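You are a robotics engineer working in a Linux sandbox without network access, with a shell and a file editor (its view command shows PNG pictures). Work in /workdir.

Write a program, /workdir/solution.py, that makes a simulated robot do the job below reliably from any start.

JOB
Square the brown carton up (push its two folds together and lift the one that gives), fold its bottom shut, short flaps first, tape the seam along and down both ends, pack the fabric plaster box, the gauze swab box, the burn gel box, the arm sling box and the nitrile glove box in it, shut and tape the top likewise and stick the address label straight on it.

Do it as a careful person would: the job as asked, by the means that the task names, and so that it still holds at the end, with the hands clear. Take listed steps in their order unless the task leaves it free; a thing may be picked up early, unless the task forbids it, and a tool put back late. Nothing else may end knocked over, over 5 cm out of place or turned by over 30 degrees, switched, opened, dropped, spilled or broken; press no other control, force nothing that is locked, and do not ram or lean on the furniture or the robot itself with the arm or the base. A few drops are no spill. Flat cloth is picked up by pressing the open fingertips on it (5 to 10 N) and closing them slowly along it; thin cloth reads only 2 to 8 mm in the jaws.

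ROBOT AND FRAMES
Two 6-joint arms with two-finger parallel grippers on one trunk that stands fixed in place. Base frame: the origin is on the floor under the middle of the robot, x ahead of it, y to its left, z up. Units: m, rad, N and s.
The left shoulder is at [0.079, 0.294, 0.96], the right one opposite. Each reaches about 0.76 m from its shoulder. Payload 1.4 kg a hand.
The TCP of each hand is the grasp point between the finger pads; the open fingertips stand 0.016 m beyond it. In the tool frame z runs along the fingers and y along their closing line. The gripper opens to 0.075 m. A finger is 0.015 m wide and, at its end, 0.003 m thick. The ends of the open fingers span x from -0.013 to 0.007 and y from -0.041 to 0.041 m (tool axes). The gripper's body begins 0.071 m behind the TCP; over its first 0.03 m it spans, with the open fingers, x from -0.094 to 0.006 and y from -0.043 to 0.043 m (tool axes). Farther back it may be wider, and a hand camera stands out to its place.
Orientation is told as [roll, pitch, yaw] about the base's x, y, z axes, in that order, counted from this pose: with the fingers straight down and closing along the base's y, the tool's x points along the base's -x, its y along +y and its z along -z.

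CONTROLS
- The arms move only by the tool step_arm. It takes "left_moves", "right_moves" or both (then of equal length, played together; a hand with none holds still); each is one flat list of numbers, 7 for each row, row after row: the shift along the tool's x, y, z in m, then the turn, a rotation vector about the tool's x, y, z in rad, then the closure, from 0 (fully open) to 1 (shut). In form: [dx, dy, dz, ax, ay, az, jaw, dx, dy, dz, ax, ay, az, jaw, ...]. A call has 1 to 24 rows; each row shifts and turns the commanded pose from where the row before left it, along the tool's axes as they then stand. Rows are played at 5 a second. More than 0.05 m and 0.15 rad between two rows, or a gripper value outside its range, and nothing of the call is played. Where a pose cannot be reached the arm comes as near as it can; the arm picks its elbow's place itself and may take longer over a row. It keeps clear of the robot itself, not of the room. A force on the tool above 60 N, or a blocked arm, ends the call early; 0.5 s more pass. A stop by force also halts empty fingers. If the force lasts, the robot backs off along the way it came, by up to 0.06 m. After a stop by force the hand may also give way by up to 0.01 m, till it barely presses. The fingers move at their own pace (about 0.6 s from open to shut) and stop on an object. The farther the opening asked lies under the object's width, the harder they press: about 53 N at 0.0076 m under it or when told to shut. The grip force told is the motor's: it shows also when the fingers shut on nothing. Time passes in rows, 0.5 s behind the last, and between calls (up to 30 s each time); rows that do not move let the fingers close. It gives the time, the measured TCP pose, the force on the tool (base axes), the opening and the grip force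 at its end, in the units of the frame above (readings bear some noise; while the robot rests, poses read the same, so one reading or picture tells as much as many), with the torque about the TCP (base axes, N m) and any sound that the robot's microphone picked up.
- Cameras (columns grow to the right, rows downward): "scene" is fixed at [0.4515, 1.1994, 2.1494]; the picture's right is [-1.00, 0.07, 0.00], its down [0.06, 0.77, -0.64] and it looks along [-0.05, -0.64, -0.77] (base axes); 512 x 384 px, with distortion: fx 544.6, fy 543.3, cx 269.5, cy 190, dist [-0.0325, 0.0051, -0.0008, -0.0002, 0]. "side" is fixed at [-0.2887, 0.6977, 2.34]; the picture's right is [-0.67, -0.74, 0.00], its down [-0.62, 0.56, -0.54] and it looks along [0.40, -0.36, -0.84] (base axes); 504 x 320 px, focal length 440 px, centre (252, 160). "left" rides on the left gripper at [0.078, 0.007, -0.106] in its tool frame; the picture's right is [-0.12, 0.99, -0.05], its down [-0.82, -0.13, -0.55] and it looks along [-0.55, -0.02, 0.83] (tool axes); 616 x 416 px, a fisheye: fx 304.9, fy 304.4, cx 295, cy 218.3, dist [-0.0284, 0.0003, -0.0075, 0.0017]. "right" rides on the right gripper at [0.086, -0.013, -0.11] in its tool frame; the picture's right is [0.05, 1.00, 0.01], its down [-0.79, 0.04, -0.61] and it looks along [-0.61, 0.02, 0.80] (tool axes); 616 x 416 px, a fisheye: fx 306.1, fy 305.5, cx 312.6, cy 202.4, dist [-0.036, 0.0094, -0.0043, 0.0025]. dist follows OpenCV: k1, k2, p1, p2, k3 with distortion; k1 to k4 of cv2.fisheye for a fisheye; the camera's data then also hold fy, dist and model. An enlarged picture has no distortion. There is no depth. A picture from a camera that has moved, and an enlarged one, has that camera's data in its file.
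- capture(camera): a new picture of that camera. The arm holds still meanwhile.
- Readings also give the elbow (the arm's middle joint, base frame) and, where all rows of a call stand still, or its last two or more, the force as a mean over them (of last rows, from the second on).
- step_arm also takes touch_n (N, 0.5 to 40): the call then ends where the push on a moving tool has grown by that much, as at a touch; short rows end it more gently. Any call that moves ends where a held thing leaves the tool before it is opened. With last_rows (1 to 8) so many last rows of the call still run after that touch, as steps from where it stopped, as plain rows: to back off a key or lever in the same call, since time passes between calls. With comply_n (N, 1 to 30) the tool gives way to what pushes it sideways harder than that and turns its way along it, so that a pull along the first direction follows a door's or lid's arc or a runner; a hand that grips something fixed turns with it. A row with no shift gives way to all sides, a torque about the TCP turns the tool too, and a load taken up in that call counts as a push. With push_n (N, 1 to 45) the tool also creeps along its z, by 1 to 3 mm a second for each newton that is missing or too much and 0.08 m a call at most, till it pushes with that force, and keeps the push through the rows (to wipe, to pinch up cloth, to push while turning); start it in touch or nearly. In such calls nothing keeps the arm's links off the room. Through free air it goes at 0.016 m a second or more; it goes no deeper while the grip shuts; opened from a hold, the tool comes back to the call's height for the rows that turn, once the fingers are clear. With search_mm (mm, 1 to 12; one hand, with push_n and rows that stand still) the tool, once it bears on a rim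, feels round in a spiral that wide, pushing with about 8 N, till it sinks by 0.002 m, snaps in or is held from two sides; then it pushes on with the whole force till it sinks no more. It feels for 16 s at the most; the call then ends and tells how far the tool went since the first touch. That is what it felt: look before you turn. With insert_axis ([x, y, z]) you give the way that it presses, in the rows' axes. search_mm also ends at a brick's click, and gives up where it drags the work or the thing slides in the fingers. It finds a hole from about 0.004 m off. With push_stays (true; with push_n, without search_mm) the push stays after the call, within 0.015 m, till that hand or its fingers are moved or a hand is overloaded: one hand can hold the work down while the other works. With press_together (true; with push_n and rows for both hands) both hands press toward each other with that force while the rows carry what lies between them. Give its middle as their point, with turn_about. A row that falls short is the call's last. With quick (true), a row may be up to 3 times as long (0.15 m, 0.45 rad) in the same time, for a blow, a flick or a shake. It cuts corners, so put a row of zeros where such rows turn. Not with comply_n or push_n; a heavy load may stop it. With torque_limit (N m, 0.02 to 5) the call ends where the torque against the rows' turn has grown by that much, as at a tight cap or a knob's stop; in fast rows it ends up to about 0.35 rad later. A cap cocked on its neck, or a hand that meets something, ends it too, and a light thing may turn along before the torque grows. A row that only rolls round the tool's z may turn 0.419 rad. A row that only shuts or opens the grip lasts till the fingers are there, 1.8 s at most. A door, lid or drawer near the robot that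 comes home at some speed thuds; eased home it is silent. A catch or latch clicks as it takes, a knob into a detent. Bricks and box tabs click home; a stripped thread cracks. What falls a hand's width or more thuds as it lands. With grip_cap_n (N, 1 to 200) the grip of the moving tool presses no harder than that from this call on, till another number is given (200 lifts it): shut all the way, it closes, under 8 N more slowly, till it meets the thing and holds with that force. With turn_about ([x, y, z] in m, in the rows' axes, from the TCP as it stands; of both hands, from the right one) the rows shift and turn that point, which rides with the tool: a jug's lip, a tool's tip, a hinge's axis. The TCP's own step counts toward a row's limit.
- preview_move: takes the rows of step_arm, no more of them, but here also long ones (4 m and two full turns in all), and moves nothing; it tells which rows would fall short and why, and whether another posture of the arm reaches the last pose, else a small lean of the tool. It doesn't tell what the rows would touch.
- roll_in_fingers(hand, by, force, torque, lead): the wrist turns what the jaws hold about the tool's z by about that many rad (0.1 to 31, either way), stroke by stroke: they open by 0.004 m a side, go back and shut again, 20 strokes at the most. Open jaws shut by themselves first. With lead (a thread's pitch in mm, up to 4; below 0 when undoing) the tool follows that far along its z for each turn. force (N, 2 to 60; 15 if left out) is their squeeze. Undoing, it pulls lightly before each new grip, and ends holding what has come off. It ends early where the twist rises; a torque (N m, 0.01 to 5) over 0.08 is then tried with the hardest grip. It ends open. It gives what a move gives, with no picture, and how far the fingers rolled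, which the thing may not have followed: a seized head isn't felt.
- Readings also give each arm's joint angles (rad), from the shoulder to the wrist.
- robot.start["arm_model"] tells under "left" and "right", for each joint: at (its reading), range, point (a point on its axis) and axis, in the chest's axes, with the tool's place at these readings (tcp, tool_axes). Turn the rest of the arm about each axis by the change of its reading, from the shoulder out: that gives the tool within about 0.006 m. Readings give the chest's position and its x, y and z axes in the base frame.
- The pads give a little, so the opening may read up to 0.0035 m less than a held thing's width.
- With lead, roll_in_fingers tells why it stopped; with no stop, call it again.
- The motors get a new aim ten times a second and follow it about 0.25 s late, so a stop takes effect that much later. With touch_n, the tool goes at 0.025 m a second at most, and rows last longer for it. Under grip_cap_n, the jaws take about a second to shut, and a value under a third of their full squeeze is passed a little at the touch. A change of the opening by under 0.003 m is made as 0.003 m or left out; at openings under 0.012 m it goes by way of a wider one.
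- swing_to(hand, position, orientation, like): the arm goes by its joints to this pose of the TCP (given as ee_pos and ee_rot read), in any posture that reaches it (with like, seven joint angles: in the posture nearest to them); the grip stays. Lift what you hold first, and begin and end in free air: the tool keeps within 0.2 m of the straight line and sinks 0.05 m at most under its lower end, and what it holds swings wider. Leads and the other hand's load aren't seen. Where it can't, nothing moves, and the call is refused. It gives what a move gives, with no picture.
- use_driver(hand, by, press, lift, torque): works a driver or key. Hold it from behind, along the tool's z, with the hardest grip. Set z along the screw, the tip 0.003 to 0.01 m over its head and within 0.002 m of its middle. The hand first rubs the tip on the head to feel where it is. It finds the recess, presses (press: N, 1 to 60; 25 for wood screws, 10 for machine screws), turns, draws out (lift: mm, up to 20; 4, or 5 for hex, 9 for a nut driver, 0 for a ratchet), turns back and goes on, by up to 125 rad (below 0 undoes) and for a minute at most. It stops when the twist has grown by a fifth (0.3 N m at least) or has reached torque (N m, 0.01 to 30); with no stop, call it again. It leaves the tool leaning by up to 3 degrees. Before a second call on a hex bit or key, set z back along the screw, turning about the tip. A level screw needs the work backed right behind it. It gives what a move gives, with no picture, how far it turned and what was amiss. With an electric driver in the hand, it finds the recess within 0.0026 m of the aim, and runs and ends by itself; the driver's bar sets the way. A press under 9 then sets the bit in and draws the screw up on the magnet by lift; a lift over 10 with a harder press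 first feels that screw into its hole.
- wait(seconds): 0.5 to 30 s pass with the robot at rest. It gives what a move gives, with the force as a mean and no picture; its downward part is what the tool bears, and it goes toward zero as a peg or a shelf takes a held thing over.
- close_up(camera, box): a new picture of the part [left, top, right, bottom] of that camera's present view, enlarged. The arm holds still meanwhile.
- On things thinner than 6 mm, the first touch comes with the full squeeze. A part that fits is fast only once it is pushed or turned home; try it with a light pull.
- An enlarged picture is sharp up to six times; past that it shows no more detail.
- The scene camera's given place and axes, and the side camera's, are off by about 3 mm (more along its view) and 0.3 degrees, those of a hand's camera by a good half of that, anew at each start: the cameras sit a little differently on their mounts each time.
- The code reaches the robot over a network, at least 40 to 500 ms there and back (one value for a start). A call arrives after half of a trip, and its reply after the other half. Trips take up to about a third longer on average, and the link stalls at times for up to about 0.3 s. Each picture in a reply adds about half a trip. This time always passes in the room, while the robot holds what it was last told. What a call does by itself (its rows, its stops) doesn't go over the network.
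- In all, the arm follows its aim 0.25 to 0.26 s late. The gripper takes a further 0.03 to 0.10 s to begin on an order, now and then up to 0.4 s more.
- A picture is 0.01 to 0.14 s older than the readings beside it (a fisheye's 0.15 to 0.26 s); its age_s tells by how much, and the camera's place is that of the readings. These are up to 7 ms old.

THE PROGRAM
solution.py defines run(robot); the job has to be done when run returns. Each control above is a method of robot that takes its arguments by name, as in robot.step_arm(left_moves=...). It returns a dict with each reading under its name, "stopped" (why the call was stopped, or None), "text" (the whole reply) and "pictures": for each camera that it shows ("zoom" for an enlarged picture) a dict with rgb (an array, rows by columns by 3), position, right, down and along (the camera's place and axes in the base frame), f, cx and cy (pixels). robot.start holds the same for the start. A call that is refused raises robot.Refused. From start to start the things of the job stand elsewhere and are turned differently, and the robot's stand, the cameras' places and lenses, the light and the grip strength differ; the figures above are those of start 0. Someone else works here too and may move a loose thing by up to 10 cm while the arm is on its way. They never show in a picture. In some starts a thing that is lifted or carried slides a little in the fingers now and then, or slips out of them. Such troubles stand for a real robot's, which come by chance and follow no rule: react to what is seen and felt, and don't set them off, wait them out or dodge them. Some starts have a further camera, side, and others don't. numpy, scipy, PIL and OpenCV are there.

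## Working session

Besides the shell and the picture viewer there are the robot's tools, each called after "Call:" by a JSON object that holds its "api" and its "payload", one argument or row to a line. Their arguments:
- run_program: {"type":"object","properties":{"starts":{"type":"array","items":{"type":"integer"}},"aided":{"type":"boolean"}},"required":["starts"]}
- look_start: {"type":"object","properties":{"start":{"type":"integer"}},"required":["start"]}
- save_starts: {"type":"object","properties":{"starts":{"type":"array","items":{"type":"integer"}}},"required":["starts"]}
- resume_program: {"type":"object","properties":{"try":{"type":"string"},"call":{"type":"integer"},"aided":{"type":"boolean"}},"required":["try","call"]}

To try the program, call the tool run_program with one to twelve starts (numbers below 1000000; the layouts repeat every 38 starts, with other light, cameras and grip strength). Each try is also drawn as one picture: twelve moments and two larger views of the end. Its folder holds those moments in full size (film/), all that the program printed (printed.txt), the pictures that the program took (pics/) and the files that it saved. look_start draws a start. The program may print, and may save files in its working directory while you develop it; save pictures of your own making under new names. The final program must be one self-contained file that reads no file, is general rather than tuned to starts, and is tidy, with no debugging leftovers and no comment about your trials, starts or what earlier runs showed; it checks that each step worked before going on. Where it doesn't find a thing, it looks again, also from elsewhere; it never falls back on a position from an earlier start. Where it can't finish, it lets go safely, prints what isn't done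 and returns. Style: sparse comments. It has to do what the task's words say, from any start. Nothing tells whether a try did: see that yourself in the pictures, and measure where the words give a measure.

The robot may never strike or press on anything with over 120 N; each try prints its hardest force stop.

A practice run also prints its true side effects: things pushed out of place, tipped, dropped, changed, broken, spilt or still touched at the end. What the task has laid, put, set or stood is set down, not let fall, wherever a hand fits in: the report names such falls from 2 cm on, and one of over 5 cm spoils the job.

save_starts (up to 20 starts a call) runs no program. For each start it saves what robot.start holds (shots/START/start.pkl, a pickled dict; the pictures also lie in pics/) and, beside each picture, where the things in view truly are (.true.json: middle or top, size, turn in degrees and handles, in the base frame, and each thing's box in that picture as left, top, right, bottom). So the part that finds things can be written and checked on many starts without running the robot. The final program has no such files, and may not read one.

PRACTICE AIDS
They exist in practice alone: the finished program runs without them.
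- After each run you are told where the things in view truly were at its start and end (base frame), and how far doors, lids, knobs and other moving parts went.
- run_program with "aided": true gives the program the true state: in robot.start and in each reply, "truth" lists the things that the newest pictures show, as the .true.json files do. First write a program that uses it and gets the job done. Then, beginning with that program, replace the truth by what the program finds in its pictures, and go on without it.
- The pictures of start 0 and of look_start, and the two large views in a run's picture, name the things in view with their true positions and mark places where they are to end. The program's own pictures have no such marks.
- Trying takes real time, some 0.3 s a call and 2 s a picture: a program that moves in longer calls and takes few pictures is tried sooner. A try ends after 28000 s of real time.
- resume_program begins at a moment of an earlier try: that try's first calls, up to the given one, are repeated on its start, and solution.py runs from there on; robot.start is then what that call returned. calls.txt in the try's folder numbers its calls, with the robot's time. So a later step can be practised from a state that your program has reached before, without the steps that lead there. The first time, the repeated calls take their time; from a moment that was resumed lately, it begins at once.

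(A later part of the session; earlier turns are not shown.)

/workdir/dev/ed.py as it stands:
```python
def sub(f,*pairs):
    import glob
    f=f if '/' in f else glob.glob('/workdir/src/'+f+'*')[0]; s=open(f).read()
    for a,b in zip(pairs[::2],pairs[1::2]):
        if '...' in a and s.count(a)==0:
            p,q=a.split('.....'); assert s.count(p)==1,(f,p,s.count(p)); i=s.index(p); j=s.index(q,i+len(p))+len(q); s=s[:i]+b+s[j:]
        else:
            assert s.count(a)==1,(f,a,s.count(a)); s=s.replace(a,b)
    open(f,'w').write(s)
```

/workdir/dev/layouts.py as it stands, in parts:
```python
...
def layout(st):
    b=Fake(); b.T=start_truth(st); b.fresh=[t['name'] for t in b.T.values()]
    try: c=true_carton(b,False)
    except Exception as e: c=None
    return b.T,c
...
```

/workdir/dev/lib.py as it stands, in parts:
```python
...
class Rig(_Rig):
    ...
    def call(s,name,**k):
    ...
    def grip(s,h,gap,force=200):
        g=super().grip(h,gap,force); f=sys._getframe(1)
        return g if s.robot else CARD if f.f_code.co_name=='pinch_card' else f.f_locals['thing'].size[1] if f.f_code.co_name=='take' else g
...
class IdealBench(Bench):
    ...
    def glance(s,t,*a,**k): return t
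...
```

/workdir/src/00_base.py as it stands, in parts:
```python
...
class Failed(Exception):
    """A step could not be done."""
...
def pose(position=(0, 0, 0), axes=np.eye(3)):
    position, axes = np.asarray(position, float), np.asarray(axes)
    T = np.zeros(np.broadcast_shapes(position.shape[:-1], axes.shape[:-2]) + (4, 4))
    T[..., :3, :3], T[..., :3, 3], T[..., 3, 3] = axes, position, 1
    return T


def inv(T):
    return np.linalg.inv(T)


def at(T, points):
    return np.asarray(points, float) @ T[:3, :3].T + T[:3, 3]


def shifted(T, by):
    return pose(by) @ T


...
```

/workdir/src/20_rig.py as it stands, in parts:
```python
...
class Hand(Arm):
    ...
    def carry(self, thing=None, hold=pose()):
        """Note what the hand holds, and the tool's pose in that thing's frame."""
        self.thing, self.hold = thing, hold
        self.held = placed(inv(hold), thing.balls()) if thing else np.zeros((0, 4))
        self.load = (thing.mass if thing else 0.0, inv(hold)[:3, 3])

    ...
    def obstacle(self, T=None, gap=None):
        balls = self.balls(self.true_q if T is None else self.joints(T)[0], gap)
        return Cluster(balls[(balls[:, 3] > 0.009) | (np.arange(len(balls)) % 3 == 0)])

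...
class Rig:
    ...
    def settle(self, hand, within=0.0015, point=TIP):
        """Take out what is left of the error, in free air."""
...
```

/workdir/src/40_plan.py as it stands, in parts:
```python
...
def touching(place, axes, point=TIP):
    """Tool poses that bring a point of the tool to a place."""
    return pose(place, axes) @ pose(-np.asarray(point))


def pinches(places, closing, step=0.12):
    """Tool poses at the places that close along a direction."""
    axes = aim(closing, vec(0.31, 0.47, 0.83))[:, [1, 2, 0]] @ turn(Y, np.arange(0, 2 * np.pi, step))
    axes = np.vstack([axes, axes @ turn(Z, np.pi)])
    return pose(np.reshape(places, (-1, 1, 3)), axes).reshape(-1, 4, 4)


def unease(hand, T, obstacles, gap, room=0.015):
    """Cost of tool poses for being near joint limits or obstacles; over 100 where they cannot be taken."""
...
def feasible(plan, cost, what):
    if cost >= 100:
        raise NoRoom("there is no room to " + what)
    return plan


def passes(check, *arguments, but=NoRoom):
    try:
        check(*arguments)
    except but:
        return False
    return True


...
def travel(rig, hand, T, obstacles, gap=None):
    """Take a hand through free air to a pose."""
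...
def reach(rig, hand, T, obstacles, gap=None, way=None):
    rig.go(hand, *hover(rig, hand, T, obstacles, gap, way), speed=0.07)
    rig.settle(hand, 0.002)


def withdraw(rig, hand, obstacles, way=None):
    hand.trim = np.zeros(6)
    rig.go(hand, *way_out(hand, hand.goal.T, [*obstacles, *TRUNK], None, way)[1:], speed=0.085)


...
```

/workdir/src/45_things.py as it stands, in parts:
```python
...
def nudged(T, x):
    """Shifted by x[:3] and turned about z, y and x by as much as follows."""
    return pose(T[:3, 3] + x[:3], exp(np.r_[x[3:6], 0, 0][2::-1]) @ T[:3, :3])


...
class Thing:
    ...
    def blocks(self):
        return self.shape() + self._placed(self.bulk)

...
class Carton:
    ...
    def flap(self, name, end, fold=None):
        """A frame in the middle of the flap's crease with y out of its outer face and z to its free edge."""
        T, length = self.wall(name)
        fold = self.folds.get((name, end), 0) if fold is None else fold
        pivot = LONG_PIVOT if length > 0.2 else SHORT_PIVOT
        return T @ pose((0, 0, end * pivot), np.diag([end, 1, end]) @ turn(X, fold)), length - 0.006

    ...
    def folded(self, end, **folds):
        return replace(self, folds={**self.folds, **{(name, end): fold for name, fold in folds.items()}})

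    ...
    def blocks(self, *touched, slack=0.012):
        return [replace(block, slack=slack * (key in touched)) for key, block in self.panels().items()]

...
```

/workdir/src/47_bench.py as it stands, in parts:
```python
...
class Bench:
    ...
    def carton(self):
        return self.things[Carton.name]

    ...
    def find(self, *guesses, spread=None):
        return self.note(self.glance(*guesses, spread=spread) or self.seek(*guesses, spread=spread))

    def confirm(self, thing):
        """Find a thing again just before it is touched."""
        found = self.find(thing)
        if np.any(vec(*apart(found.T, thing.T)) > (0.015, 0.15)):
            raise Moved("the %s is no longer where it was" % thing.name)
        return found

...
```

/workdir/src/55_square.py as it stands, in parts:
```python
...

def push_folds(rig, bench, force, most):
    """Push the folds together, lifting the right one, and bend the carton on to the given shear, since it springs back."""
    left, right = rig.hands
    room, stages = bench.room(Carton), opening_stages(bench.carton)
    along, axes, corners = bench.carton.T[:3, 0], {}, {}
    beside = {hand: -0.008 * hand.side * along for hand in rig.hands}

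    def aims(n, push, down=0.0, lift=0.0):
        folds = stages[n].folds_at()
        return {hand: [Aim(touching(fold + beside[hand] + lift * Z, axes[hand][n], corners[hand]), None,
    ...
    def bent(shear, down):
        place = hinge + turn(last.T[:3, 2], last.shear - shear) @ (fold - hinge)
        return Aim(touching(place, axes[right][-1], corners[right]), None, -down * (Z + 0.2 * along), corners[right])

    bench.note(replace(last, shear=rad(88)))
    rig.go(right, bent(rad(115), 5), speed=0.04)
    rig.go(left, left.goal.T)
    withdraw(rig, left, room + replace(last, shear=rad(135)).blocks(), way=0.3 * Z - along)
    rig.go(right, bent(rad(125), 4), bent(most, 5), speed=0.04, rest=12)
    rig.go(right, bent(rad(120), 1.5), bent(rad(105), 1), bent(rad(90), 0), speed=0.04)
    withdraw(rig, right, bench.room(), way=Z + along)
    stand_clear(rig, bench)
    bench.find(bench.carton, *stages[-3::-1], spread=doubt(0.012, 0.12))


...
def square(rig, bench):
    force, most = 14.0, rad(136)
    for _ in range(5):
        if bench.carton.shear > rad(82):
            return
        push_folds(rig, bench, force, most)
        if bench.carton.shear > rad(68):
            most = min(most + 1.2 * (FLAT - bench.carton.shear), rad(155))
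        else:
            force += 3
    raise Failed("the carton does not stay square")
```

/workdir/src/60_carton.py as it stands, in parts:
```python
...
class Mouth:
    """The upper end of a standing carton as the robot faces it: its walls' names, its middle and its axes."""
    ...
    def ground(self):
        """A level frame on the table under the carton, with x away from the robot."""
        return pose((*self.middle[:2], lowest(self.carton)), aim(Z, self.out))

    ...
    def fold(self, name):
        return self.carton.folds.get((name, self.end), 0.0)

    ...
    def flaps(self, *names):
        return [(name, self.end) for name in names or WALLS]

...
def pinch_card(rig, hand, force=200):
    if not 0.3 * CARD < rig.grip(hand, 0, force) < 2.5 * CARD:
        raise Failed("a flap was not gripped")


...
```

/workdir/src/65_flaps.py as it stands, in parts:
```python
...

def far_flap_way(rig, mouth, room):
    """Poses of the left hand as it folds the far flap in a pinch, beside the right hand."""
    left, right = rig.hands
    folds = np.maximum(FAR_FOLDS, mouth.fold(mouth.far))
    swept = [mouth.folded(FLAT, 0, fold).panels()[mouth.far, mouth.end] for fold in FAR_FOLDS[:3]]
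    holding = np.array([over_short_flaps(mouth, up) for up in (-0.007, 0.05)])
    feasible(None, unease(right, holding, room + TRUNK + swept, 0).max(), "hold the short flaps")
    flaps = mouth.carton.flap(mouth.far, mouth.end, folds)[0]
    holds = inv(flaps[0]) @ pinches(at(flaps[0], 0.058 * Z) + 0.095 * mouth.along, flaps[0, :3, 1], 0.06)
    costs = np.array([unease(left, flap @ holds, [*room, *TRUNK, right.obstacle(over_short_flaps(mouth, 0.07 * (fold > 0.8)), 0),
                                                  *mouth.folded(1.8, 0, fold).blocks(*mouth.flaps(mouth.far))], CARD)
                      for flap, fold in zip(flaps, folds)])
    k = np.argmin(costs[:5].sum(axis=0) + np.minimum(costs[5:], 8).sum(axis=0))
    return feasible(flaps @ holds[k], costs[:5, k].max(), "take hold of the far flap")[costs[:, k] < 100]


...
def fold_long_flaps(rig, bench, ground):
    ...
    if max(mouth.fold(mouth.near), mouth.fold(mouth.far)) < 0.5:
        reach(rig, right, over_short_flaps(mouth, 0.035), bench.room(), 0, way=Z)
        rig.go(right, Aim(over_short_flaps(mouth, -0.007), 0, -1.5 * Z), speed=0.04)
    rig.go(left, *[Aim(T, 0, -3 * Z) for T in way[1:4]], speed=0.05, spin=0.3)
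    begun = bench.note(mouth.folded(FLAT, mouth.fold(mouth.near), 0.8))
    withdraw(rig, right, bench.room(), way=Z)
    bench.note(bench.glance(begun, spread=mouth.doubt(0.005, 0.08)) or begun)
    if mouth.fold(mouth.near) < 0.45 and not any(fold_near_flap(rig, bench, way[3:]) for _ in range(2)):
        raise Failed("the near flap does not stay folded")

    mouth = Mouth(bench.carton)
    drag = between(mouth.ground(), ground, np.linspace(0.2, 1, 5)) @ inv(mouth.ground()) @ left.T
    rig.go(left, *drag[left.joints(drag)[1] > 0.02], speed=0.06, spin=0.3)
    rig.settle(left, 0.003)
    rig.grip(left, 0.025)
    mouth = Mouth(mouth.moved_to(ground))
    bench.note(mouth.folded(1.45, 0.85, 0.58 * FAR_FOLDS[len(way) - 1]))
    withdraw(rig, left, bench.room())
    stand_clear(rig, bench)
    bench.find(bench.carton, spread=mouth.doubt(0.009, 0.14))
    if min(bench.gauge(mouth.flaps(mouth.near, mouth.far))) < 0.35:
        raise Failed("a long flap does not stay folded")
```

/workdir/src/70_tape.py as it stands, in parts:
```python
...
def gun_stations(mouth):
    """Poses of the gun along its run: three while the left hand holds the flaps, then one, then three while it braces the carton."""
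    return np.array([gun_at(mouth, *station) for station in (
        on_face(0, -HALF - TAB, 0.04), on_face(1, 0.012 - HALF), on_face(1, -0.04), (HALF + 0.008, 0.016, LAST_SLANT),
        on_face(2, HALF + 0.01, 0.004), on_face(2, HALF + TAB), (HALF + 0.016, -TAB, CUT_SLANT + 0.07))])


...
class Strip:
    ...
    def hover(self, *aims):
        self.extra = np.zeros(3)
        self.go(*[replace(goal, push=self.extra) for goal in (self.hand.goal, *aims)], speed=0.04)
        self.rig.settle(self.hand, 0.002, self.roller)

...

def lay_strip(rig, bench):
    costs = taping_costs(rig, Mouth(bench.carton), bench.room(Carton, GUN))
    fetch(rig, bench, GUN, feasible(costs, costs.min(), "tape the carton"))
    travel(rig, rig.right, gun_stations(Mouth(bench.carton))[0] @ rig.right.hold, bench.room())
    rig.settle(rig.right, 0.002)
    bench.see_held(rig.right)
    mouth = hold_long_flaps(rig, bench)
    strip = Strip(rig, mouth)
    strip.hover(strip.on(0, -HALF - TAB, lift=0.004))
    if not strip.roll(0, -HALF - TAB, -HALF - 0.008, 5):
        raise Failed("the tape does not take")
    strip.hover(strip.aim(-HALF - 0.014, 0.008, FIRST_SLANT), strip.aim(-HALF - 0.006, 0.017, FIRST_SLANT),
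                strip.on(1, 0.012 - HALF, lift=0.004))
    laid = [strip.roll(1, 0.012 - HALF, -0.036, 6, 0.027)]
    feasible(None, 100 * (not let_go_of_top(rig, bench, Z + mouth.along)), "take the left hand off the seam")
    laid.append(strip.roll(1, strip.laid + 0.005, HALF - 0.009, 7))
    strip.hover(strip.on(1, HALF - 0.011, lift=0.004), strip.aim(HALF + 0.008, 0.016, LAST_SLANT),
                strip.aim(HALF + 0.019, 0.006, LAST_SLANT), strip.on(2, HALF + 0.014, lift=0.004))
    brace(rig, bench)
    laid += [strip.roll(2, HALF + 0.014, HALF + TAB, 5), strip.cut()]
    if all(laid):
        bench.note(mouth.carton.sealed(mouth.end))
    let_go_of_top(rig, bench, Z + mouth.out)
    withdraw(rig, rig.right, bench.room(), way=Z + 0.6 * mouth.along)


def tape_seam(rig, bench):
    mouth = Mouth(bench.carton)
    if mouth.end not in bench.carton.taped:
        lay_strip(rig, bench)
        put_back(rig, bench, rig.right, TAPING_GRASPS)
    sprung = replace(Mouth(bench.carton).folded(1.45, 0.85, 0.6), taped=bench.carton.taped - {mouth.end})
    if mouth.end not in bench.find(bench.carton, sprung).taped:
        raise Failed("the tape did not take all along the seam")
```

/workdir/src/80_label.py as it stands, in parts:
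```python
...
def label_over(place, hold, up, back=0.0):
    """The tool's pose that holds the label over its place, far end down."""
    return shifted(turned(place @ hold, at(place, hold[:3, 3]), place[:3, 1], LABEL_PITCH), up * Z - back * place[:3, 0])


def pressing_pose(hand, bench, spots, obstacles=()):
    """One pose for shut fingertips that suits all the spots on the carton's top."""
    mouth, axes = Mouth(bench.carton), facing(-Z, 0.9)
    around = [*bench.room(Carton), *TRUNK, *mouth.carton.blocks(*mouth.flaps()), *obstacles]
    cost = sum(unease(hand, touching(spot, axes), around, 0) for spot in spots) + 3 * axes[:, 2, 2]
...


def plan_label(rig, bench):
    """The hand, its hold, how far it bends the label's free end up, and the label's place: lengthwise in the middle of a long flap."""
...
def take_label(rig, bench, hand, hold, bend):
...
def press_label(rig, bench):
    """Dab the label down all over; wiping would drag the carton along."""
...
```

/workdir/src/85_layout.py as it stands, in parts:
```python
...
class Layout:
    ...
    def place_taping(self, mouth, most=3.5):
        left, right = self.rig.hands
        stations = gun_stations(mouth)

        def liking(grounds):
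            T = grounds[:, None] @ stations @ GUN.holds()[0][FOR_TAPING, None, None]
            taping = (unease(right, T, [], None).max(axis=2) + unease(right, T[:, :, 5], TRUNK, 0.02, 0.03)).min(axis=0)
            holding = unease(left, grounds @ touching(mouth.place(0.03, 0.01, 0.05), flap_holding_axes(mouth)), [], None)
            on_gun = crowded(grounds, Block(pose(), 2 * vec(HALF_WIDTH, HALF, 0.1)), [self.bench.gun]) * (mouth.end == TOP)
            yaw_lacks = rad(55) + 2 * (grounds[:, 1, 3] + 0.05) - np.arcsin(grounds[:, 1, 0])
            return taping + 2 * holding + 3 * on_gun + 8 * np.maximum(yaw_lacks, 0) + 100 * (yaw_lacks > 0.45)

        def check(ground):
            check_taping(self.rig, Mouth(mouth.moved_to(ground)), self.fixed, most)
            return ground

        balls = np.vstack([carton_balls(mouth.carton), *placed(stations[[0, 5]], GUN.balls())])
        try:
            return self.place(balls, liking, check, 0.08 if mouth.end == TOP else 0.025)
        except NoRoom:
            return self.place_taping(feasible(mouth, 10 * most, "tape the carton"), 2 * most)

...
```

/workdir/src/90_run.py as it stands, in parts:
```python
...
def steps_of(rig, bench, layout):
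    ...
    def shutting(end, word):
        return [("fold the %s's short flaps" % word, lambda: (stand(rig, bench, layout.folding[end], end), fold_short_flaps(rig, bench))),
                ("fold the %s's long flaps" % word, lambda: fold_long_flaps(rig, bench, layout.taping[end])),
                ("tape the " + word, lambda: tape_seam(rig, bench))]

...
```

```bash
cd /workdir && cat > dev/t3.py <<'E'
from ed import sub
sub('55','def push_folds(rig, bench, force, most):\n    """Push the folds together, lifting the right one, and bend the carton on to the given shear, since it springs back."""',
'def push_folds(rig, bench, force, seconds):\n    """Push the folds together, lifting the right one, and hold the carton bent far past square for a while, since it springs back."""',
'''bent(most, 5), speed=0.04, rest=12)
''','''bent(rad(136), 5), speed=0.04)
    rig.call("wait", seconds=seconds)
''',
'''    force, most = 14.0, rad(136)''','''    force, seconds = 14.0, 14''',
'push_folds(rig, bench, force, most)','push_folds(rig, bench, force, seconds)',
'most = min(most + 1.2 * (FLAT - bench.carton.shear), rad(155))','seconds = 30')
sub('65','''def far_flap_way(rig, mouth, room):''','''def far_holds(mouth, flap):
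    return pinches(at(flap, 0.058 * Z) + 0.095 * mouth.along, flap[:3, 1], 0.06)


def far_flap_way(rig, mouth, room):''',
'''pinches(at(flaps[0], 0.058 * Z) + 0.095 * mouth.along, flaps[0, :3, 1], 0.06)''','far_holds(mouth, flaps[0])',
'''        raise Failed("the near flap does not stay folded")

    mouth = Mouth(bench.carton)
''','''        raise Failed("the near flap does not stay folded")
    draw_along(rig, bench, ground, 0.58 * FAR_FOLDS[len(way) - 1])


def draw_along(rig, bench, ground, far):
    """Draw the carton to a level frame by its far flap and let that spring back to an angle."""
    mouth, left = Mouth(bench.carton), rig.left
''','''mouth.folded(1.45, 0.85, 0.58 * FAR_FOLDS[len(way) - 1]))''','''mouth.folded(1.45, 0.85, far))''',
'''        raise Failed("a long flap does not stay folded")
''','''        raise Failed("a long flap does not stay folded")


def draw_again(rig, bench, ground):
    mouth, left, room = Mouth(bench.carton), rig.left, bench.room(Carton) + TRUNK
    holds = far_holds(mouth, mouth.carton.flap(mouth.far, mouth.end)[0])
    costs = unease(left, holds, room + mouth.carton.blocks(*mouth.flaps(mouth.far)), 0.03)
    costs += unease(left, ground @ inv(mouth.ground()) @ holds, room, CARD)
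    hold = feasible(holds[costs.argmin()], costs.min(), "take hold of the far flap")
    hover(rig, left, hold, bench.room(), 0.03)
    bench.confirm(mouth.carton)
    reach(rig, left, hold, bench.room(), 0.03)
    pinch_card(rig, left)
    draw_along(rig, bench, ground, mouth.fold(mouth.far))
''')
sub('70','def tape_seam(rig, bench):','def tape_seam(rig, bench, ground):',
'''        lay_strip(rig, bench)
''','''        if not passes(check_taping, rig, Mouth(mouth.folded(FLAT, FLAT, FLAT)), bench.room(Carton, GUN), 100):
            draw_again(rig, bench, ground)
        lay_strip(rig, bench)
''')
sub('90','tape_seam(rig, bench))','tape_seam(rig, bench, layout.taping[end]))')
sub('85','''            T = grounds[:, None] @ stations @ GUN.holds()[0][FOR_TAPING, None, None]
            taping = (unease(right, T, [], None).max(axis=2) + unease(right, T[:, :, 5], TRUNK, 0.02, 0.03)).min(axis=0)
''','''            T = grounds[:, None] @ np.array([*stations, askew @ stations[5]]) @ GUN.holds()[0][FOR_TAPING, None, None]
            near_trunk = np.minimum(unease(right, T[:, :, [5, -1]], TRUNK, 0.02, 0.02), (1e4, 5)).sum(axis=2)
            taping = (unease(right, T[:, :, :-1], [], None).max(axis=2) + near_trunk).min(axis=0)
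''','''        stations = gun_stations(mouth)
''','''        stations, askew = gun_stations(mouth), nudged(pose(), (-0.006, 0.006, 0, 0.06))
''')
E
dev/py t3.py; cat src/80_label.py; sed -n '110,$p' src/50_handling.py
```

```text
# ---------------------------------------------------------------- the label

LABEL_PITCH = 0.35


def label_over(place, hold, up, back=0.0):
    """The tool's pose that holds the label over its place, far end down."""
    return shifted(turned(place @ hold, at(place, hold[:3, 3]), place[:3, 1], LABEL_PITCH), up * Z - back * place[:3, 0])


def pressing_pose(hand, bench, spots, obstacles=()):
    """One pose for shut fingertips that suits all the spots on the carton's top."""
    mouth, axes = Mouth(bench.carton), facing(-Z, 0.9)
    around = [*bench.room(Carton), *TRUNK, *mouth.carton.blocks(*mouth.flaps()), *obstacles]
    cost = sum(unease(hand, touching(spot, axes), around, 0) for spot in spots) + 3 * axes[:, 2, 2]
    return feasible(axes[cost.argmin()], cost.min(), "press the label on")


def plan_label(rig, bench):
    """The hand, its hold, how far it bends the label's free end up, and the label's place: lengthwise in the middle of a long flap."""
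    mouth, feeder = Mouth(bench.carton), bench.things[FEEDER.name]
    places = [pose(mouth.place(0, out), aim(Z, way * mouth.along)) for out, way in product((-0.039, 0.039), (-1, 1))]
    over = np.array([label_over(place, pose(-0.045 * X), 0.012) @ pose(0.045 * X) for place in places])
    pitches = vec(0.1, 0.25, 0.4, 0.55)
    bends = turned(pose(), -0.016 * X, Y, pitches)
    taking = sum(grasp_costs(rig, LABEL, feeder.T @ pose(off) @ bends, bench.room(FEEDER) + eased(feeder.blocks()[1:], 0.008))
                 for off in (0 * X, -0.035 * X, vec(-0.05, 0, 0.04))) / 3
    taking = np.where(taking > 33, 1e4, taking + 6 * pitches[:, None, None] ** 2)
    costs = grasp_costs(rig, LABEL, over, bench.room(), 0.008) + taking.min(axis=0)
    k, hand, hold = feasible(least(costs), costs.min(), "take the label")
    return rig.hands[hand], LABEL.holds()[0][hold], bends[taking[:, hand, hold].argmin()], places[k]


def take_label(rig, bench, hand, hold, bend):
    feeder = bench.things[FEEDER.name]
    make_way(rig, rig.other(hand), bench.room())
    travel(rig, hand, feeder.T @ pose((-0.035, 0, 0.06)) @ bend @ hold, bench.room(), LABEL.opening)
    T = bench.confirm(feeder).T
    rig.go(hand, T @ pose(-0.035 * X) @ bend @ hold, T @ bend @ hold, speed=0.05)
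    rig.settle(hand, 0.001)
    rig.grip(hand, 0)
    hand.carry(replace(LABEL, T=T), inv(T @ bend) @ hand.T)
    rig.go(hand, *T @ pose([(-0.015, 0, 0.012), (-0.05, 0, 0.04), (-0.055, 0, 0.08)]) @ bend @ hold, speed=0.025)


def stick_label(rig, bench):
    bench.find(bench.carton)
    hand, hold, bend, place = plan_label(rig, bench)
    other, own = rig.other(hand), inv(bench.carton.T) @ place
    take_label(rig, bench, hand, hold, bend)
    travel(rig, hand, label_over(place, hand.hold, 0.08, -0.017), bench.room())
    place, hold = bench.find(bench.carton).T @ own, hand.hold
    rig.go(hand, label_over(place, hold, 0.06, -0.017), speed=0.04)
    rig.settle(hand)
    rig.go(hand, *[label_over(place, hold, *step) for step in ((0.05, -0.017), (0.03, -0.006), (0.012, -0.001))], speed=0.02)
    hand.carry()
    spot = at(place, 0.02 * X)
    T = touching(spot, pressing_pose(other, bench, [spot], [hand.obstacle()]))
    reach(rig, other, shifted(T, 0.015 * Z), bench.room(), 0, way=Z)
    rig.go(other, Aim(T, 0, -6 * Z), speed=0.03, rest=2)
    rig.grip(hand, 0.008)
    rig.go(hand, label_over(place, hold, 0.012, 0.015), label_over(place, hold, 0.015, 0.04), speed=0.02)
    withdraw(rig, hand, bench.room(), way=Z - place[:3, 0])
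    rig.go(other, T, shifted(T, 0.015 * Z), speed=0.04)
    withdraw(rig, other, bench.room() + [hand.obstacle()], way=Z + place[:3, 0])
    bench.label = own


def press_label(rig, bench):
    """Dab the label down all over; wiping would drag the carton along."""
    place = bench.carton.T @ bench.label
    spots = at(place, [(x, y, 0) for x, y in ((0, 0), (-0.032, 0), (-0.036, 0.02), (-0.036, -0.02), (0.036, -0.02), (0.036, 0.02))])
    hand = min(rig.hands, key=lambda hand: norm(hand.base - place[:3, 3]))
    stand_clear(rig, bench)
    poses = touching(spots, pressing_pose(hand, bench, spots[2:]))
    reach(rig, hand, shifted(poses[0], 0.015 * Z), bench.room(), 0, way=Z)
    for T in poses:
        rig.go(hand, shifted(T, 0.012 * Z), T, *[Aim(T, 0, -9 * Z)] * 3, T, shifted(T, 0.012 * Z), speed=0.04)
    withdraw(rig, hand, bench.room(), way=Z)
    stand_clear(rig, bench)
    place = bench.find(bench.carton).T @ bench.label
    label = bench.glance(replace(LABEL, T=shifted(place, 0.0015 * Z)))
    if not label or apart(label.T, place)[1] > rad(6):
        raise Failed("the label is not seen to lie straight on the carton")
            if grasp_costs(rig, box, box.T, [bench.top]).min() > 100:
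                passes(draw_nearer, rig, bench, box)


def relay(rig, bench, thing, *options):
    """Lay a thing on a free place. Each option tells the next grasp's costs and what else to avoid; the first that can be had counts."""
    first = grasp_costs(rig, thing, thing.T, bench.room(thing))
    for then, avoided in options:
        place, grasp, cost = find_place(rig, bench, thing, first, then, bench.room(thing) + avoided)
        if cost < 100:
            return lay(rig, bench, take(rig, bench, thing, grasp), place)
    raise NoRoom("there is no room to move the " + thing.name)


def free_up(rig, bench, box):
    """Move a neighbour that keeps the hands from a box, or else draw the box out."""
    for other in (*bench.boxes, bench.gun):
        costs = grasp_costs(rig, box, box.T, bench.room(box, other))
        hand, hold = least(costs)
        needed = rig.hands[hand].obstacle(box.T @ box.holds()[0][hold], OPEN_WIDTH)
        if costs.min() < 100 and passes(relay, rig, bench, other, (0, bench.kept_free(other) + [low_part(needed, bench)])):
            return
    draw_nearer(rig, bench, box)


def low_part(cluster, bench):
    return Cluster(cluster.balls[cluster.balls[:, 2] - cluster.balls[:, 3] < bench.table + 0.065] + (0, 0, 0, 0.008))


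def put_aside(rig, bench, thing, then, briefly=False):
    """Get a thing out of the way and fit for the next grasp, if need be by passing it to the other hand."""
    first = grasp_costs(rig, thing, thing.T, bench.room(thing)).min(axis=1, keepdims=True)
    if first.min() > 100 and isinstance(thing, Box):
        free_up(rig, bench, thing)
    else:
        relay(rig, bench, thing, (then, bench.kept_free(thing)), *briefly * [(then, [])], (1e4 * (first < 100), []))


def fetch(rig, bench, thing, then):
    """Take a thing with a grasp that costs little afterwards, laying it down in between if need be. Returns the grasp."""
    for limit in (HANDY, 100, 100, 100):
        thing = bench.things[thing.name]
        total = grasp_costs(rig, thing, thing.T, bench.room(thing)) + then
        if total.min() < min(limit + then.min(), 100):
            take(rig, bench, thing, least(total))
            return least(total)
        put_aside(rig, bench, thing, then, True)
    raise Failed("the %s cannot be taken as needed" % thing.name)


def bring(rig, bench, thing, places, costs):
    """Bring a thing to one of the places, whose costs are given by place, hand and hold."""
    hand, hold = fetch(rig, bench, thing, feasible(costs.min(axis=0), costs.min(), "lay down the " + thing.name))
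    lay(rig, bench, rig.hands[hand], places[costs[:, hand, hold].argmin()])


def put_back(rig, bench, hand, then=0):
    """Lay what a hand holds where it came from or, if it is in the way there, on the nearest free place."""
    thing, room = hand.thing, bench.room() + bench.kept_free(hand.thing)
    first = np.full((2, len(thing.holds()[0])), 1e4)
    first[rig.hands.index(hand), norm((thing.holds()[0] - hand.hold).reshape(-1, 16)).argmin()] = 0
    if clearance(placed(thing.T[None], thing.balls()), room[1:])[0] < 0:
        place, _, cost = find_place(rig, bench, thing, first, then, room)
        if cost < 100:
            return lay(rig, bench, hand, place)
    return lay(rig, bench, hand, thing.T)


def stand_clear(rig, bench):
    passes(make_way, rig, rig.right, bench.room())
    for hand in rig.hands:
        make_way(rig, hand, bench.room())


def let_go(rig, bench):
    """Take both hands off the work and park them, empty."""
    def loosen(hand):
        if hand.emptied:
            bench.note(replace(hand.thing, T=shifted(hand.thing.T, (hand.T - hand.thing.T)[:3, 3] * (1, 1, 0))))
            bench.lost.add(hand.thing.name)
            hand.carry()
        if not hand.thing and hand.busy:
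            rig.grip(hand, min(hand.gap + 0.03, OPEN_WIDTH))
        withdraw(rig, hand, bench.room() + [rig.other(hand).obstacle()], way=Z if hand.thing else 0.3 * Z - hand.T[:3, 2])

    def park(hand):
        if hand.thing:
            put_back(rig, bench, hand)
        make_way(rig, hand, bench.room())

    passes(rig.move, {hand: [hand.T] for hand in rig.hands}, 0.04, but=Failed)
    for _ in range(3):
        hands = sorted(rig.hands, key=lambda hand: hand.thing is not None)
        if all([passes(step, hand, but=Failed) for step, hand in product((loosen, park), hands)]):
            return
```

```bash
cd /workdir && cat > dev/t3.py <<'E'
from ed import sub
sub('80','''def take_label(rig, bench, hand, hold, bend):
    feeder = bench.things[FEEDER.name]
''','''def take_label(rig, bench):
    feeder, carton = bench.things[FEEDER.name], bench.find(bench.carton)
    hand, hold, bend, place = plan_label(rig, bench)
    bench.label = inv(carton.T) @ place
''','''@ bend @ hold, speed=0.025)
''','''@ bend @ hold, speed=0.025)
    if bench.glance(feeder):
        hand.carry()
        raise Failed("the label did not come off the feeder")
''',
'''def stick_label(rig, bench):
    bench.find(bench.carton).....    bench.label = own
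''','''def pin_label(rig, bench, hand, spot):
    T = touching(spot, pressing_pose(hand, bench, [spot], [rig.other(hand).obstacle()]))
    reach(rig, hand, shifted(T, 0.015 * Z), bench.room(), 0, way=Z)
    rig.go(hand, Aim(T, 0, -6 * Z), speed=0.03, rest=2)


def stick_label(rig, bench):
    """Lay the label on, far end first. The other hand pins it there while the fingers come off its glue."""
    hand, other = sorted(rig.hands, key=lambda hand: hand.thing is None)
    if not hand.thing:
        return
    travel(rig, hand, label_over(bench.carton.T @ bench.label, hand.hold, 0.08, -0.017), bench.room())
    place, hold = bench.find(bench.carton).T @ bench.label, hand.hold
    rig.go(hand, label_over(place, hold, 0.06, -0.017), speed=0.04)
    rig.settle(hand)
    rig.go(hand, *[label_over(place, hold, *step) for step in ((0.05, -0.017), (0.03, -0.006), (0.012, -0.001))], speed=0.02)
    hand.carry()
    passes(pin_label, rig, bench, other, at(place, 0.02 * X), but=Failed)
    rig.grip(hand, 0.008)
    rig.go(hand, label_over(place, hold, 0.012, 0.015), label_over(place, hold, 0.015, 0.04), speed=0.02)
    withdraw(rig, hand, bench.room(), way=Z - place[:3, 0])
    rig.go(other, other.goal.T, shifted(other.goal.T, 0.015 * Z), speed=0.04)
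    withdraw(rig, other, bench.room() + [hand.obstacle()], way=Z + place[:3, 0])
''')
sub('50','''        if hand.thing:
            put_back''','''        if isinstance(hand.thing, (Box, Gun)):
            put_back''','"""Take both hands off the work and park them, empty."""','"""Take both hands off the work and park them. Only the label, which would stick anywhere, stays in hand."""')
sub('90','''            ("stick the label on", lambda: stick_label(rig, bench)), ("press the label down", lambda: press_label(rig, bench)),
''','''            *[("stick the label on", partial(step, rig, bench)) for step in (take_label, stick_label, press_label)],
''')
sub('47','self.lost = set()','self.lost, self.label = set(), None')
E
dev/py t3.py; head -20 src/00_base.py; grep -n "def passes" -A10 src/00_base.py; cat dev/t_dry.py; sed -n 170,222p dev/lib.py
```

```text
"""Erect a carton, tape its bottom, pack five boxes, tape its top and label it."""
import re
from dataclasses import dataclass, field, replace
from functools import cached_property
from itertools import product

import cv2
import numpy as np
from scipy import sparse
from scipy.ndimage import map_coordinates
from scipy.optimize import least_squares
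from scipy.sparse.csgraph import connected_components, dijkstra
from scipy.spatial.distance import cdist
from scipy.spatial.transform import Rotation

X, Y, Z = np.eye(3)
DOWN = np.diag([-1.0, 1.0, -1.0])
rad = np.radians


from lib import *
def g(T): return '%d,%d,%d'%(*(T[:2,3]*100).round(),round(np.degrees(yaw_of(T[:,0]))))
def dry(st,upto=99,J=None):
    w=IdealBench(st,J); b=w.rig; t0=time.time(); NOTES.clear(); out=''; words='layout'; lay_=None
    try:
        bring_within_reach(b,w); lay_=Layout(b,w); out=' '.join(g(T) for T in (lay_.folding[-1],lay_.taping[-1],lay_.folding[1],lay_.taping[1],lay_.rest))
        for k,(words,step) in enumerate(steps_of(b,w,lay_)[:upto]):
            pickle.dump((b,w,lay_,k),open(f'/tmp/dry_{st}.pkl','wb')); step()
        res='OK'; out=''
    except Failed as e: res='FAIL %s: %s @%s'%(words,str(e).replace('there is no room to ','NR '),where(e))+(' '+tried())*('choose_ground' in where(e))
    print(st,out,res,b.n,'%ds'%(time.time()-t0),*sorted(set(n.split('<')[0]+n[-9:] for n in NOTES))[:3],flush=True)
if __name__=='__main__':
    from multiprocessing import Pool
    with Pool(int(os.environ.get("P",2)),maxtasksperchild=1) as p: p.starmap(dry,[(st,int(sys.argv[2]) if len(sys.argv)>2 else 99) for st in eval(sys.argv[1])],1)
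        e=np.vstack([p.edges() for p in parts])[:,:3]; e=e[v.sees(e,[*parts,*hid])]
        for u in v.pixels(e): cv2.circle(im,tuple((((u+.5)*sc-.5)*8).astype(int)),8,(0,255,255),-1,cv2.LINE_AA,3)
    return im
def fix_cast(b,views=()):
    for n in (*b.fixed,'left','right'):
        c=b.fixed.get(n) or getattr(b,n).lens
        if not hasattr(c,'cast'):
            c.cast=np.zeros(3); c.arms=[]; T=c.T; c.T=c.told
            g=np.vstack([h.balls(h.joints(h.lens.told@inv(h.mount))[0],.075) for h in b.hands]); g=g[g[:,3]>.009,:3]
            c.cast=np.median(c.tones_at(c.pixels(g[c.sees(g)])),0)*(0,1,1); c.T=T
        for v in views:
            if v.name==n: v.cast=c.cast
DEBUG=None
class Fake: pass
class IdealBench(Bench):
    def __init__(s,st,jitter=None):
        d=pickle.load(open('/workdir/dev/benches.pkl','rb'))[st]; r=Fake(); r.start=pickle.load(open(f'/workdir/shots/{st}/start.pkl','rb')); s.rig=Rig(r); s.rig.robot=None
        J=np.eye(4) if jitter is None else jitter
        s.things={}; s.zones={}; s.packed={}; s.table=d['table']; s.set_table(replace(TABLE,T=J@d['top']))
        for t in [Carton(np.eye(4),rad(2)),LEAFLET,FEEDER,GUN,*BOXES]:
            T,size=d['things'][t.name]; t=replace(t,T=J@T)
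            s.note(replace(t,coloured=[Block(pose(),size)]) if isinstance(t,Box) else t)
        for h in s.rig.hands: s.rig.swing(h,h.park)
    def peek(s,t): return []
    def glance(s,t,*a,**k): return t
    def seek(s,t,*a,spread=None): return s.note(t)
    def review(s): pass
    def gauge(s,fl): return [s.carton.folds.get(f,0) for f in fl]
def gs(T): return '%d,%d,%d'%(*(T[:2,3]*100).round(),round(np.degrees(yaw_of(T[:,0]))))
_choose=choose_ground; TRIED=[]
def choose_ground(bench,balls,room,liking,check,what):
    TRIED.clear()
    def chk(g):
        try: return check(g)
        except NoRoom as e: TRIED.append((gs(g),where(e).split('<')[0])); raise
    return _choose(bench,balls,room,liking,chk,what)
def tried():
    d={}
    for g,w in TRIED: d.setdefault(w,[]).append(g)
    return ' '.join('%s x%d [%s]'%(w,len(v),' '.join(v[:3])) for w,v in d.items())
def plan_view(w,title='',zones=True,extra=()):
    im=np.full((250,420,3),255,np.uint8); f=lambda P:np.c_[190-P[:,1]*270,255-P[:,0]*270].astype(np.int32)
    def blk(b,col):
        if isinstance(b,Cluster): [cv2.circle(im,tuple(map(int,f(p[None])[0])),int(p[3]*270),col,1) for p in b.balls[::3]]
        else: cv2.polylines(im,[cv2.convexHull(f(b.edges()[:,:3] if isinstance(b,Drum) else b.corners))],True,col,1)
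    for z in sum(w.zones.values(),[])*zones: blk(z,(200,230,200))
    for b in (w.top,TRUNK[0]): blk(b,(0,0,0))
    for t in w.things.values():
        for b in t.blocks(): blk(b,(255,0,0) if isinstance(t,Box) else (0,0,255) if isinstance(t,Gun) else (60,110,160))
        if isinstance(t,Box): cv2.putText(im,t.name[0],tuple(map(int,f(t.T[None,:3,3])[0]+(-4,4))),0,.4,(0,0,0))
    for b in extra: blk(b,(255,0,255))
    for h in w.rig.hands: cv2.circle(im,tuple(map(int,f(h.base[None])[0])),5,(0,0,0),-1); cv2.circle(im,tuple(map(int,f(h.base[None])[0])),int(.6*270),(200,200,200),1)
    cv2.putText(im,str(title),(2,14),0,.5,(0,0,0)); return im
```

```bash
cd /workdir && sed -i 's/from functools import cached_property/from functools import cached_property, partial/' src/00_base.py && sed -i 's/def glance(s,t,\*a,\*\*k): return t/def glance(s,t,*a,**k): return None if t.name==FEEDER.name and any(h.thing for h in s.rig.hands) else t/' dev/lib.py && grep -E "^== (18|2 )" runs/117_start127/log.txt runs/117_start121/log.txt | cut -c1-100; dev/py t_dry.py '[12,5]'; dev/sol 'resume=("117_start127",18),upto=21'
```

```text
runs/117_start127/log.txt:== 2 square the carton call 156 t=257 real 486 cpu 87
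runs/117_start127/log.txt:== 18 stick the label on call 1098 t=1973 real 2687 cpu 201
runs/117_start121/log.txt:== 2 square the carton call 109 t=196 real 423 cpu 79
runs/117_start121/log.txt:== 18 stick the label on call 809 t=1604 real 2052 cpu 174
5  OK 651 118s limit r take:54 J4 -0.04
12  OK 671 169s
import ok
```

Call:
{"api": "resume_program", "payload": {
  "try": "117_start127",
  "call": 1098,
  "aided": true
}}

```text
start 127: the program ran to its end; ended at 2113 s after 56 calls; force stops 0; side effects: none; picture: runs/124_start127/film.png
truly, at the start (base frame, m): brown carton middle [0.464, 0.102, 0.738], turned -91.0 degrees; fabric plaster box middle [0.491, 0.312, 0.749], turned -113.0 degrees; brown carton inside top [0.419, 0.103, 0.815], turned -91.0 degrees; gauze swab box middle [0.365, 0.32, 0.755], turned 80.0 degrees; burn gel box middle [0.414, -0.386, 0.751], turned -45.0 degrees; arm sling box middle [0.364, 0.411, 0.751], turned -92.0 degrees; nitrile glove box middle [0.51, -0.446, 0.752], turned 2.0 degrees; address label middle [0.61, 0.323, 0.812], turned -110.0 degrees; red tape gun middle [0.479, -0.25, 0.766], turned 11.0 degrees; brown carton right bottom flap middle [0.374, -0.081, 0.741], turned to -0.0 degrees (shut 90.0, open 0.0); brown carton right wall middle [0.459, -0.083, 0.741], turned to 2.0 degrees (shut 90.0, open 0.0); brown carton back bottom flap middle [0.371, -0.046, 0.748], turned to 0.0 degrees (shut 90.0, open 0.0)
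truly, at the end (base frame, m): brown carton middle [0.518, -0.104, 0.789], turned -48.0 degrees; fabric plaster box middle [0.465, -0.15, 0.79], turned -63.0 degrees; brown carton inside top [0.461, -0.155, 0.745], turned -48.0 degrees; gauze swab box middle [0.515, -0.155, 0.762], turned 137.0 degrees; burn gel box middle [0.455, -0.09, 0.758], turned 120.0 degrees; arm sling box middle [0.47, -0.207, 0.758], turned 133.0 degrees; nitrile glove box middle [0.415, -0.134, 0.759], turned 126.0 degrees; address label middle [0.49, -0.13, 0.842], turned -138.0 degrees; red tape gun middle [0.347, -0.399, 0.766], turned -74.0 degrees; brown carton back wall middle [0.407, -0.209, 0.789], turned to 91.5 degrees (shut 90.0, open 0.0); brown carton back top flap middle [0.435, -0.184, 0.84], turned to 90.1 degrees (shut 90.0, open 0.0)
truly, parts that move: brown carton right bottom flap turns from 90 (shut) to 0 (open) degrees: -0 at the start, -0 to 138.9 on the way, 89.7 at the end; brown carton right wall turns from 90 (shut) to 0 (open) degrees: 2 at the start, 2 to 135 on the way, 88.5 at the end; brown carton back bottom flap turns from 90 (shut) to 0 (open) degrees: 0 at the start, -12.8 to 90.3 on the way, 90 at the end; brown carton left bottom flap turns from 90 (shut) to 0 (open) degrees: 0 at the start, 0 to 144.9 on the way, 89.7 at the end; brown carton left wall turns from 90 (shut) to 0 (open) degrees: 2 at the start, 2 to 135 on the way, 88.5 at the end; brown carton front bottom flap turns from 90 (shut) to 0 (open) degrees: 0 at the start, -1.8 to 90.3 on the way, 90 at the end; brown carton left top flap turns from 90 (shut) to 0 (open) degrees: 0 at the start, 0 to 117.9 on the way, 89.9 at the end; brown carton front top flap turns from 90 (shut) to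 0 (open) degrees: 0 at the start, -1.6 to 90.3 on the way, 90.2 at the end
DONE 1154 calls 158 s 146 MB
```

```bash
cd /workdir && cut -c1-200 runs/124_start127/log.txt; ls runs/124_start127/fit; dev/sol 'resume=("117_start119",2),upto=8'
```

```text
layout 43,-5,40 43,-5,55 43,-5,40 44,-14,40 34,-37,-75
== 18 stick the label on call 1098 t=1975 real 0 cpu 2
1100 SEE carton take_label:37 scsi 54/62 d 0,0,0/0 sh=88 bb=90 fb=90 lb=90 rb=90 bt=90 ft=90 lt=90 rt=90 ERR -5,0,0/0 sh88 
1105 SEE label f confirm:179<take_label:42 scle 65/99 d 0,-1,-1/0 ERR [-3 -1 -3]/0 tilt0
1113 MISS label f take_label:48 scle 40/21 d -1,1,0/1 ERR [ 50 -17 -72]/0 tilt23
== 19 stick the label on call 1113 t=2002 real 26 cpu 3
1117 SEE carton stick_label:65 scsi 52/80 d 0,0,0/0 sh=88 bb=90 fb=90 lb=90 rb=90 bt=90 ft=90 lt=90 rt=90 ERR -5,0,0/0 sh88 
== 20 stick the label on call 1134 t=2045 real 100 cpu 4
1153 SEE carton press_label:90 sc 53/54 d 0,0,0/0 sh=88 bb=90 fb=90 lb=90 rb=90 bt=90 ft=90 lt=90 rt=90
1154 SEE address press_label:91 sc 82/82 d -1,2,0/0 ERR [-4  1  1]/0 tilt0
== 21 put the tape gun back call 1154 t=2112 real 158 cpu 5
1100.jpg
1100.pkl
1105.jpg
1105.pkl
1113.jpg
1113.pkl
1117.jpg
1117.pkl
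1153.jpg
1153.pkl
1154.jpg
1154.pkl
import ok
```

Call:
{"api": "resume_program", "payload": {
  "try": "117_start119",
  "call": 116,
  "aided": true
}}

```text
start 119: the program ran to its end; ended at 1016 s after 517 calls; force stops 0; side effects: none; picture: runs/125_start119/film.png
truly, at the start (base frame, m): brown carton middle [0.34, 0.115, 0.743], turned -87.0 degrees; fabric plaster box middle [0.282, 0.278, 0.753], turned -79.0 degrees; brown carton inside top [0.295, 0.113, 0.82], turned -87.0 degrees; gauze swab box middle [0.27, 0.375, 0.759], turned 160.0 degrees; burn gel box middle [0.428, 0.427, 0.755], turned 177.0 degrees; arm sling box middle [0.329, -0.408, 0.755], turned 79.0 degrees; nitrile glove box middle [0.424, -0.453, 0.756], turned 149.0 degrees; address label middle [0.48, 0.331, 0.816], turned -84.0 degrees; brown carton left wall middle [0.338, 0.15, 0.749], turned to 2.0 degrees (shut 90.0, open 0.0); brown carton left bottom flap middle [0.253, 0.146, 0.749], turned to 0.0 degrees (shut 90.0, open 0.0); red tape gun middle [0.449, -0.278, 0.77], turned 0.0 degrees; brown carton left top flap middle [0.423, 0.154, 0.749], turned to 0.0 degrees (shut 90.0, open 0.0); brown carton front bottom flap middle [0.251, 0.111, 0.743], turned to 0.0 degrees (shut 90.0, open 0.0); brown carton front top flap middle [0.429, 0.119, 0.743], turned to 0.0 degrees (shut 90.0, open 0.0); label feeder middle [0.515, 0.335, 0.779], turned -84.0 degrees; brown carton back wall middle [0.347, -0.035, 0.752], turned to 178.0 degrees (shut 90.0, open 0.0)
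truly, at the end (base frame, m): brown carton middle [0.429, -0.023, 0.868], turned 150.0 degrees; fabric plaster box middle [0.348, -0.526, 0.753], turned 75.0 degrees; brown carton inside top [0.39, -0.09, 0.912], turned 150.0 degrees; gauze swab box middle [0.26, 0.406, 0.759], turned 177.0 degrees; burn gel box middle [0.427, 0.44, 0.755], turned -170.0 degrees; arm sling box middle [0.329, -0.408, 0.755], turned 79.0 degrees; nitrile glove box middle [0.424, -0.453, 0.756], turned 149.0 degrees; address label middle [0.496, 0.384, 0.816], turned -123.0 degrees; red tape gun middle [0.552, -0.428, 0.77], turned 59.0 degrees; brown carton left wall middle [0.486, -0.145, 0.868], turned to 88.5 degrees (shut 90.0, open 0.0); brown carton left top flap middle [0.486, -0.145, 0.783], turned to -0.6 degrees (shut 90.0, open 0.0); brown carton left bottom flap middle [0.453, -0.125, 0.914], turned to 90.0 degrees (shut 90.0, open 0.0); brown carton back wall middle [0.349, -0.155, 0.868], turned to 91.5 degrees (shut 90.0, open 0.0); brown carton back top flap middle [0.349, -0.154, 0.779], turned to 1.2 degrees (shut 90.0, open 0.0); brown carton back bottom flap middle [0.368, -0.122, 0.918], turned to 90.3 degrees (shut 90.0, open 0.0); brown carton front bottom flap middle [0.41, -0.057, 0.918], turned to 90.3 degrees (shut 90.0, open 0.0)
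truly, parts that move: brown carton left wall turns from 90 (shut) to 0 (open) degrees: 2 at the start, 2 to 135 on the way, 88.5 at the end; brown carton left bottom flap turns from 90 (shut) to 0 (open) degrees: 0 at the start, -1.1 to 137.1 on the way, 90 at the end; brown carton left top flap turns from 90 (shut) to 0 (open) degrees: 0 at the start, -0.6 to 0.1 on the way, -0.6 at the end; brown carton front bottom flap turns from 90 (shut) to 0 (open) degrees: 0 at the start, -2.6 to 90.3 on the way, 90.3 at the end; brown carton front top flap turns from 90 (shut) to 0 (open) degrees: 0 at the start, -1.8 to 3.9 on the way, -1.2 at the end; brown carton back wall turns from 90 (shut) to 0 (open) degrees: 178 at the start, 45 to 178 on the way, 91.5 at the end; brown carton right bottom flap turns from 90 (shut) to 0 (open) degrees: -0 at the start, -0 to 138.8 on the way, 90 at the end; brown carton right wall turns from 90 (shut) to 0 (open) degrees: 2 at the start, 2 to 135 on the way, 88.5 at the end
trouble: a finger slipped off a fold
  141 push_folds:79<square:118<square_up:121<persist:29
trouble: a pose was out of reach
  210 play:225<push_folds:72<square:118<square_up:121<persist:29
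trouble: a pose was out of reach
  257 play:225<push_folds:72<square:118<square_up:121<persist:29
trouble: there is no room to push the carton's folds
  318 push_folds:59<square:118<square_up:121<persist:29
DONE 633 calls 813 s 168 MB
```

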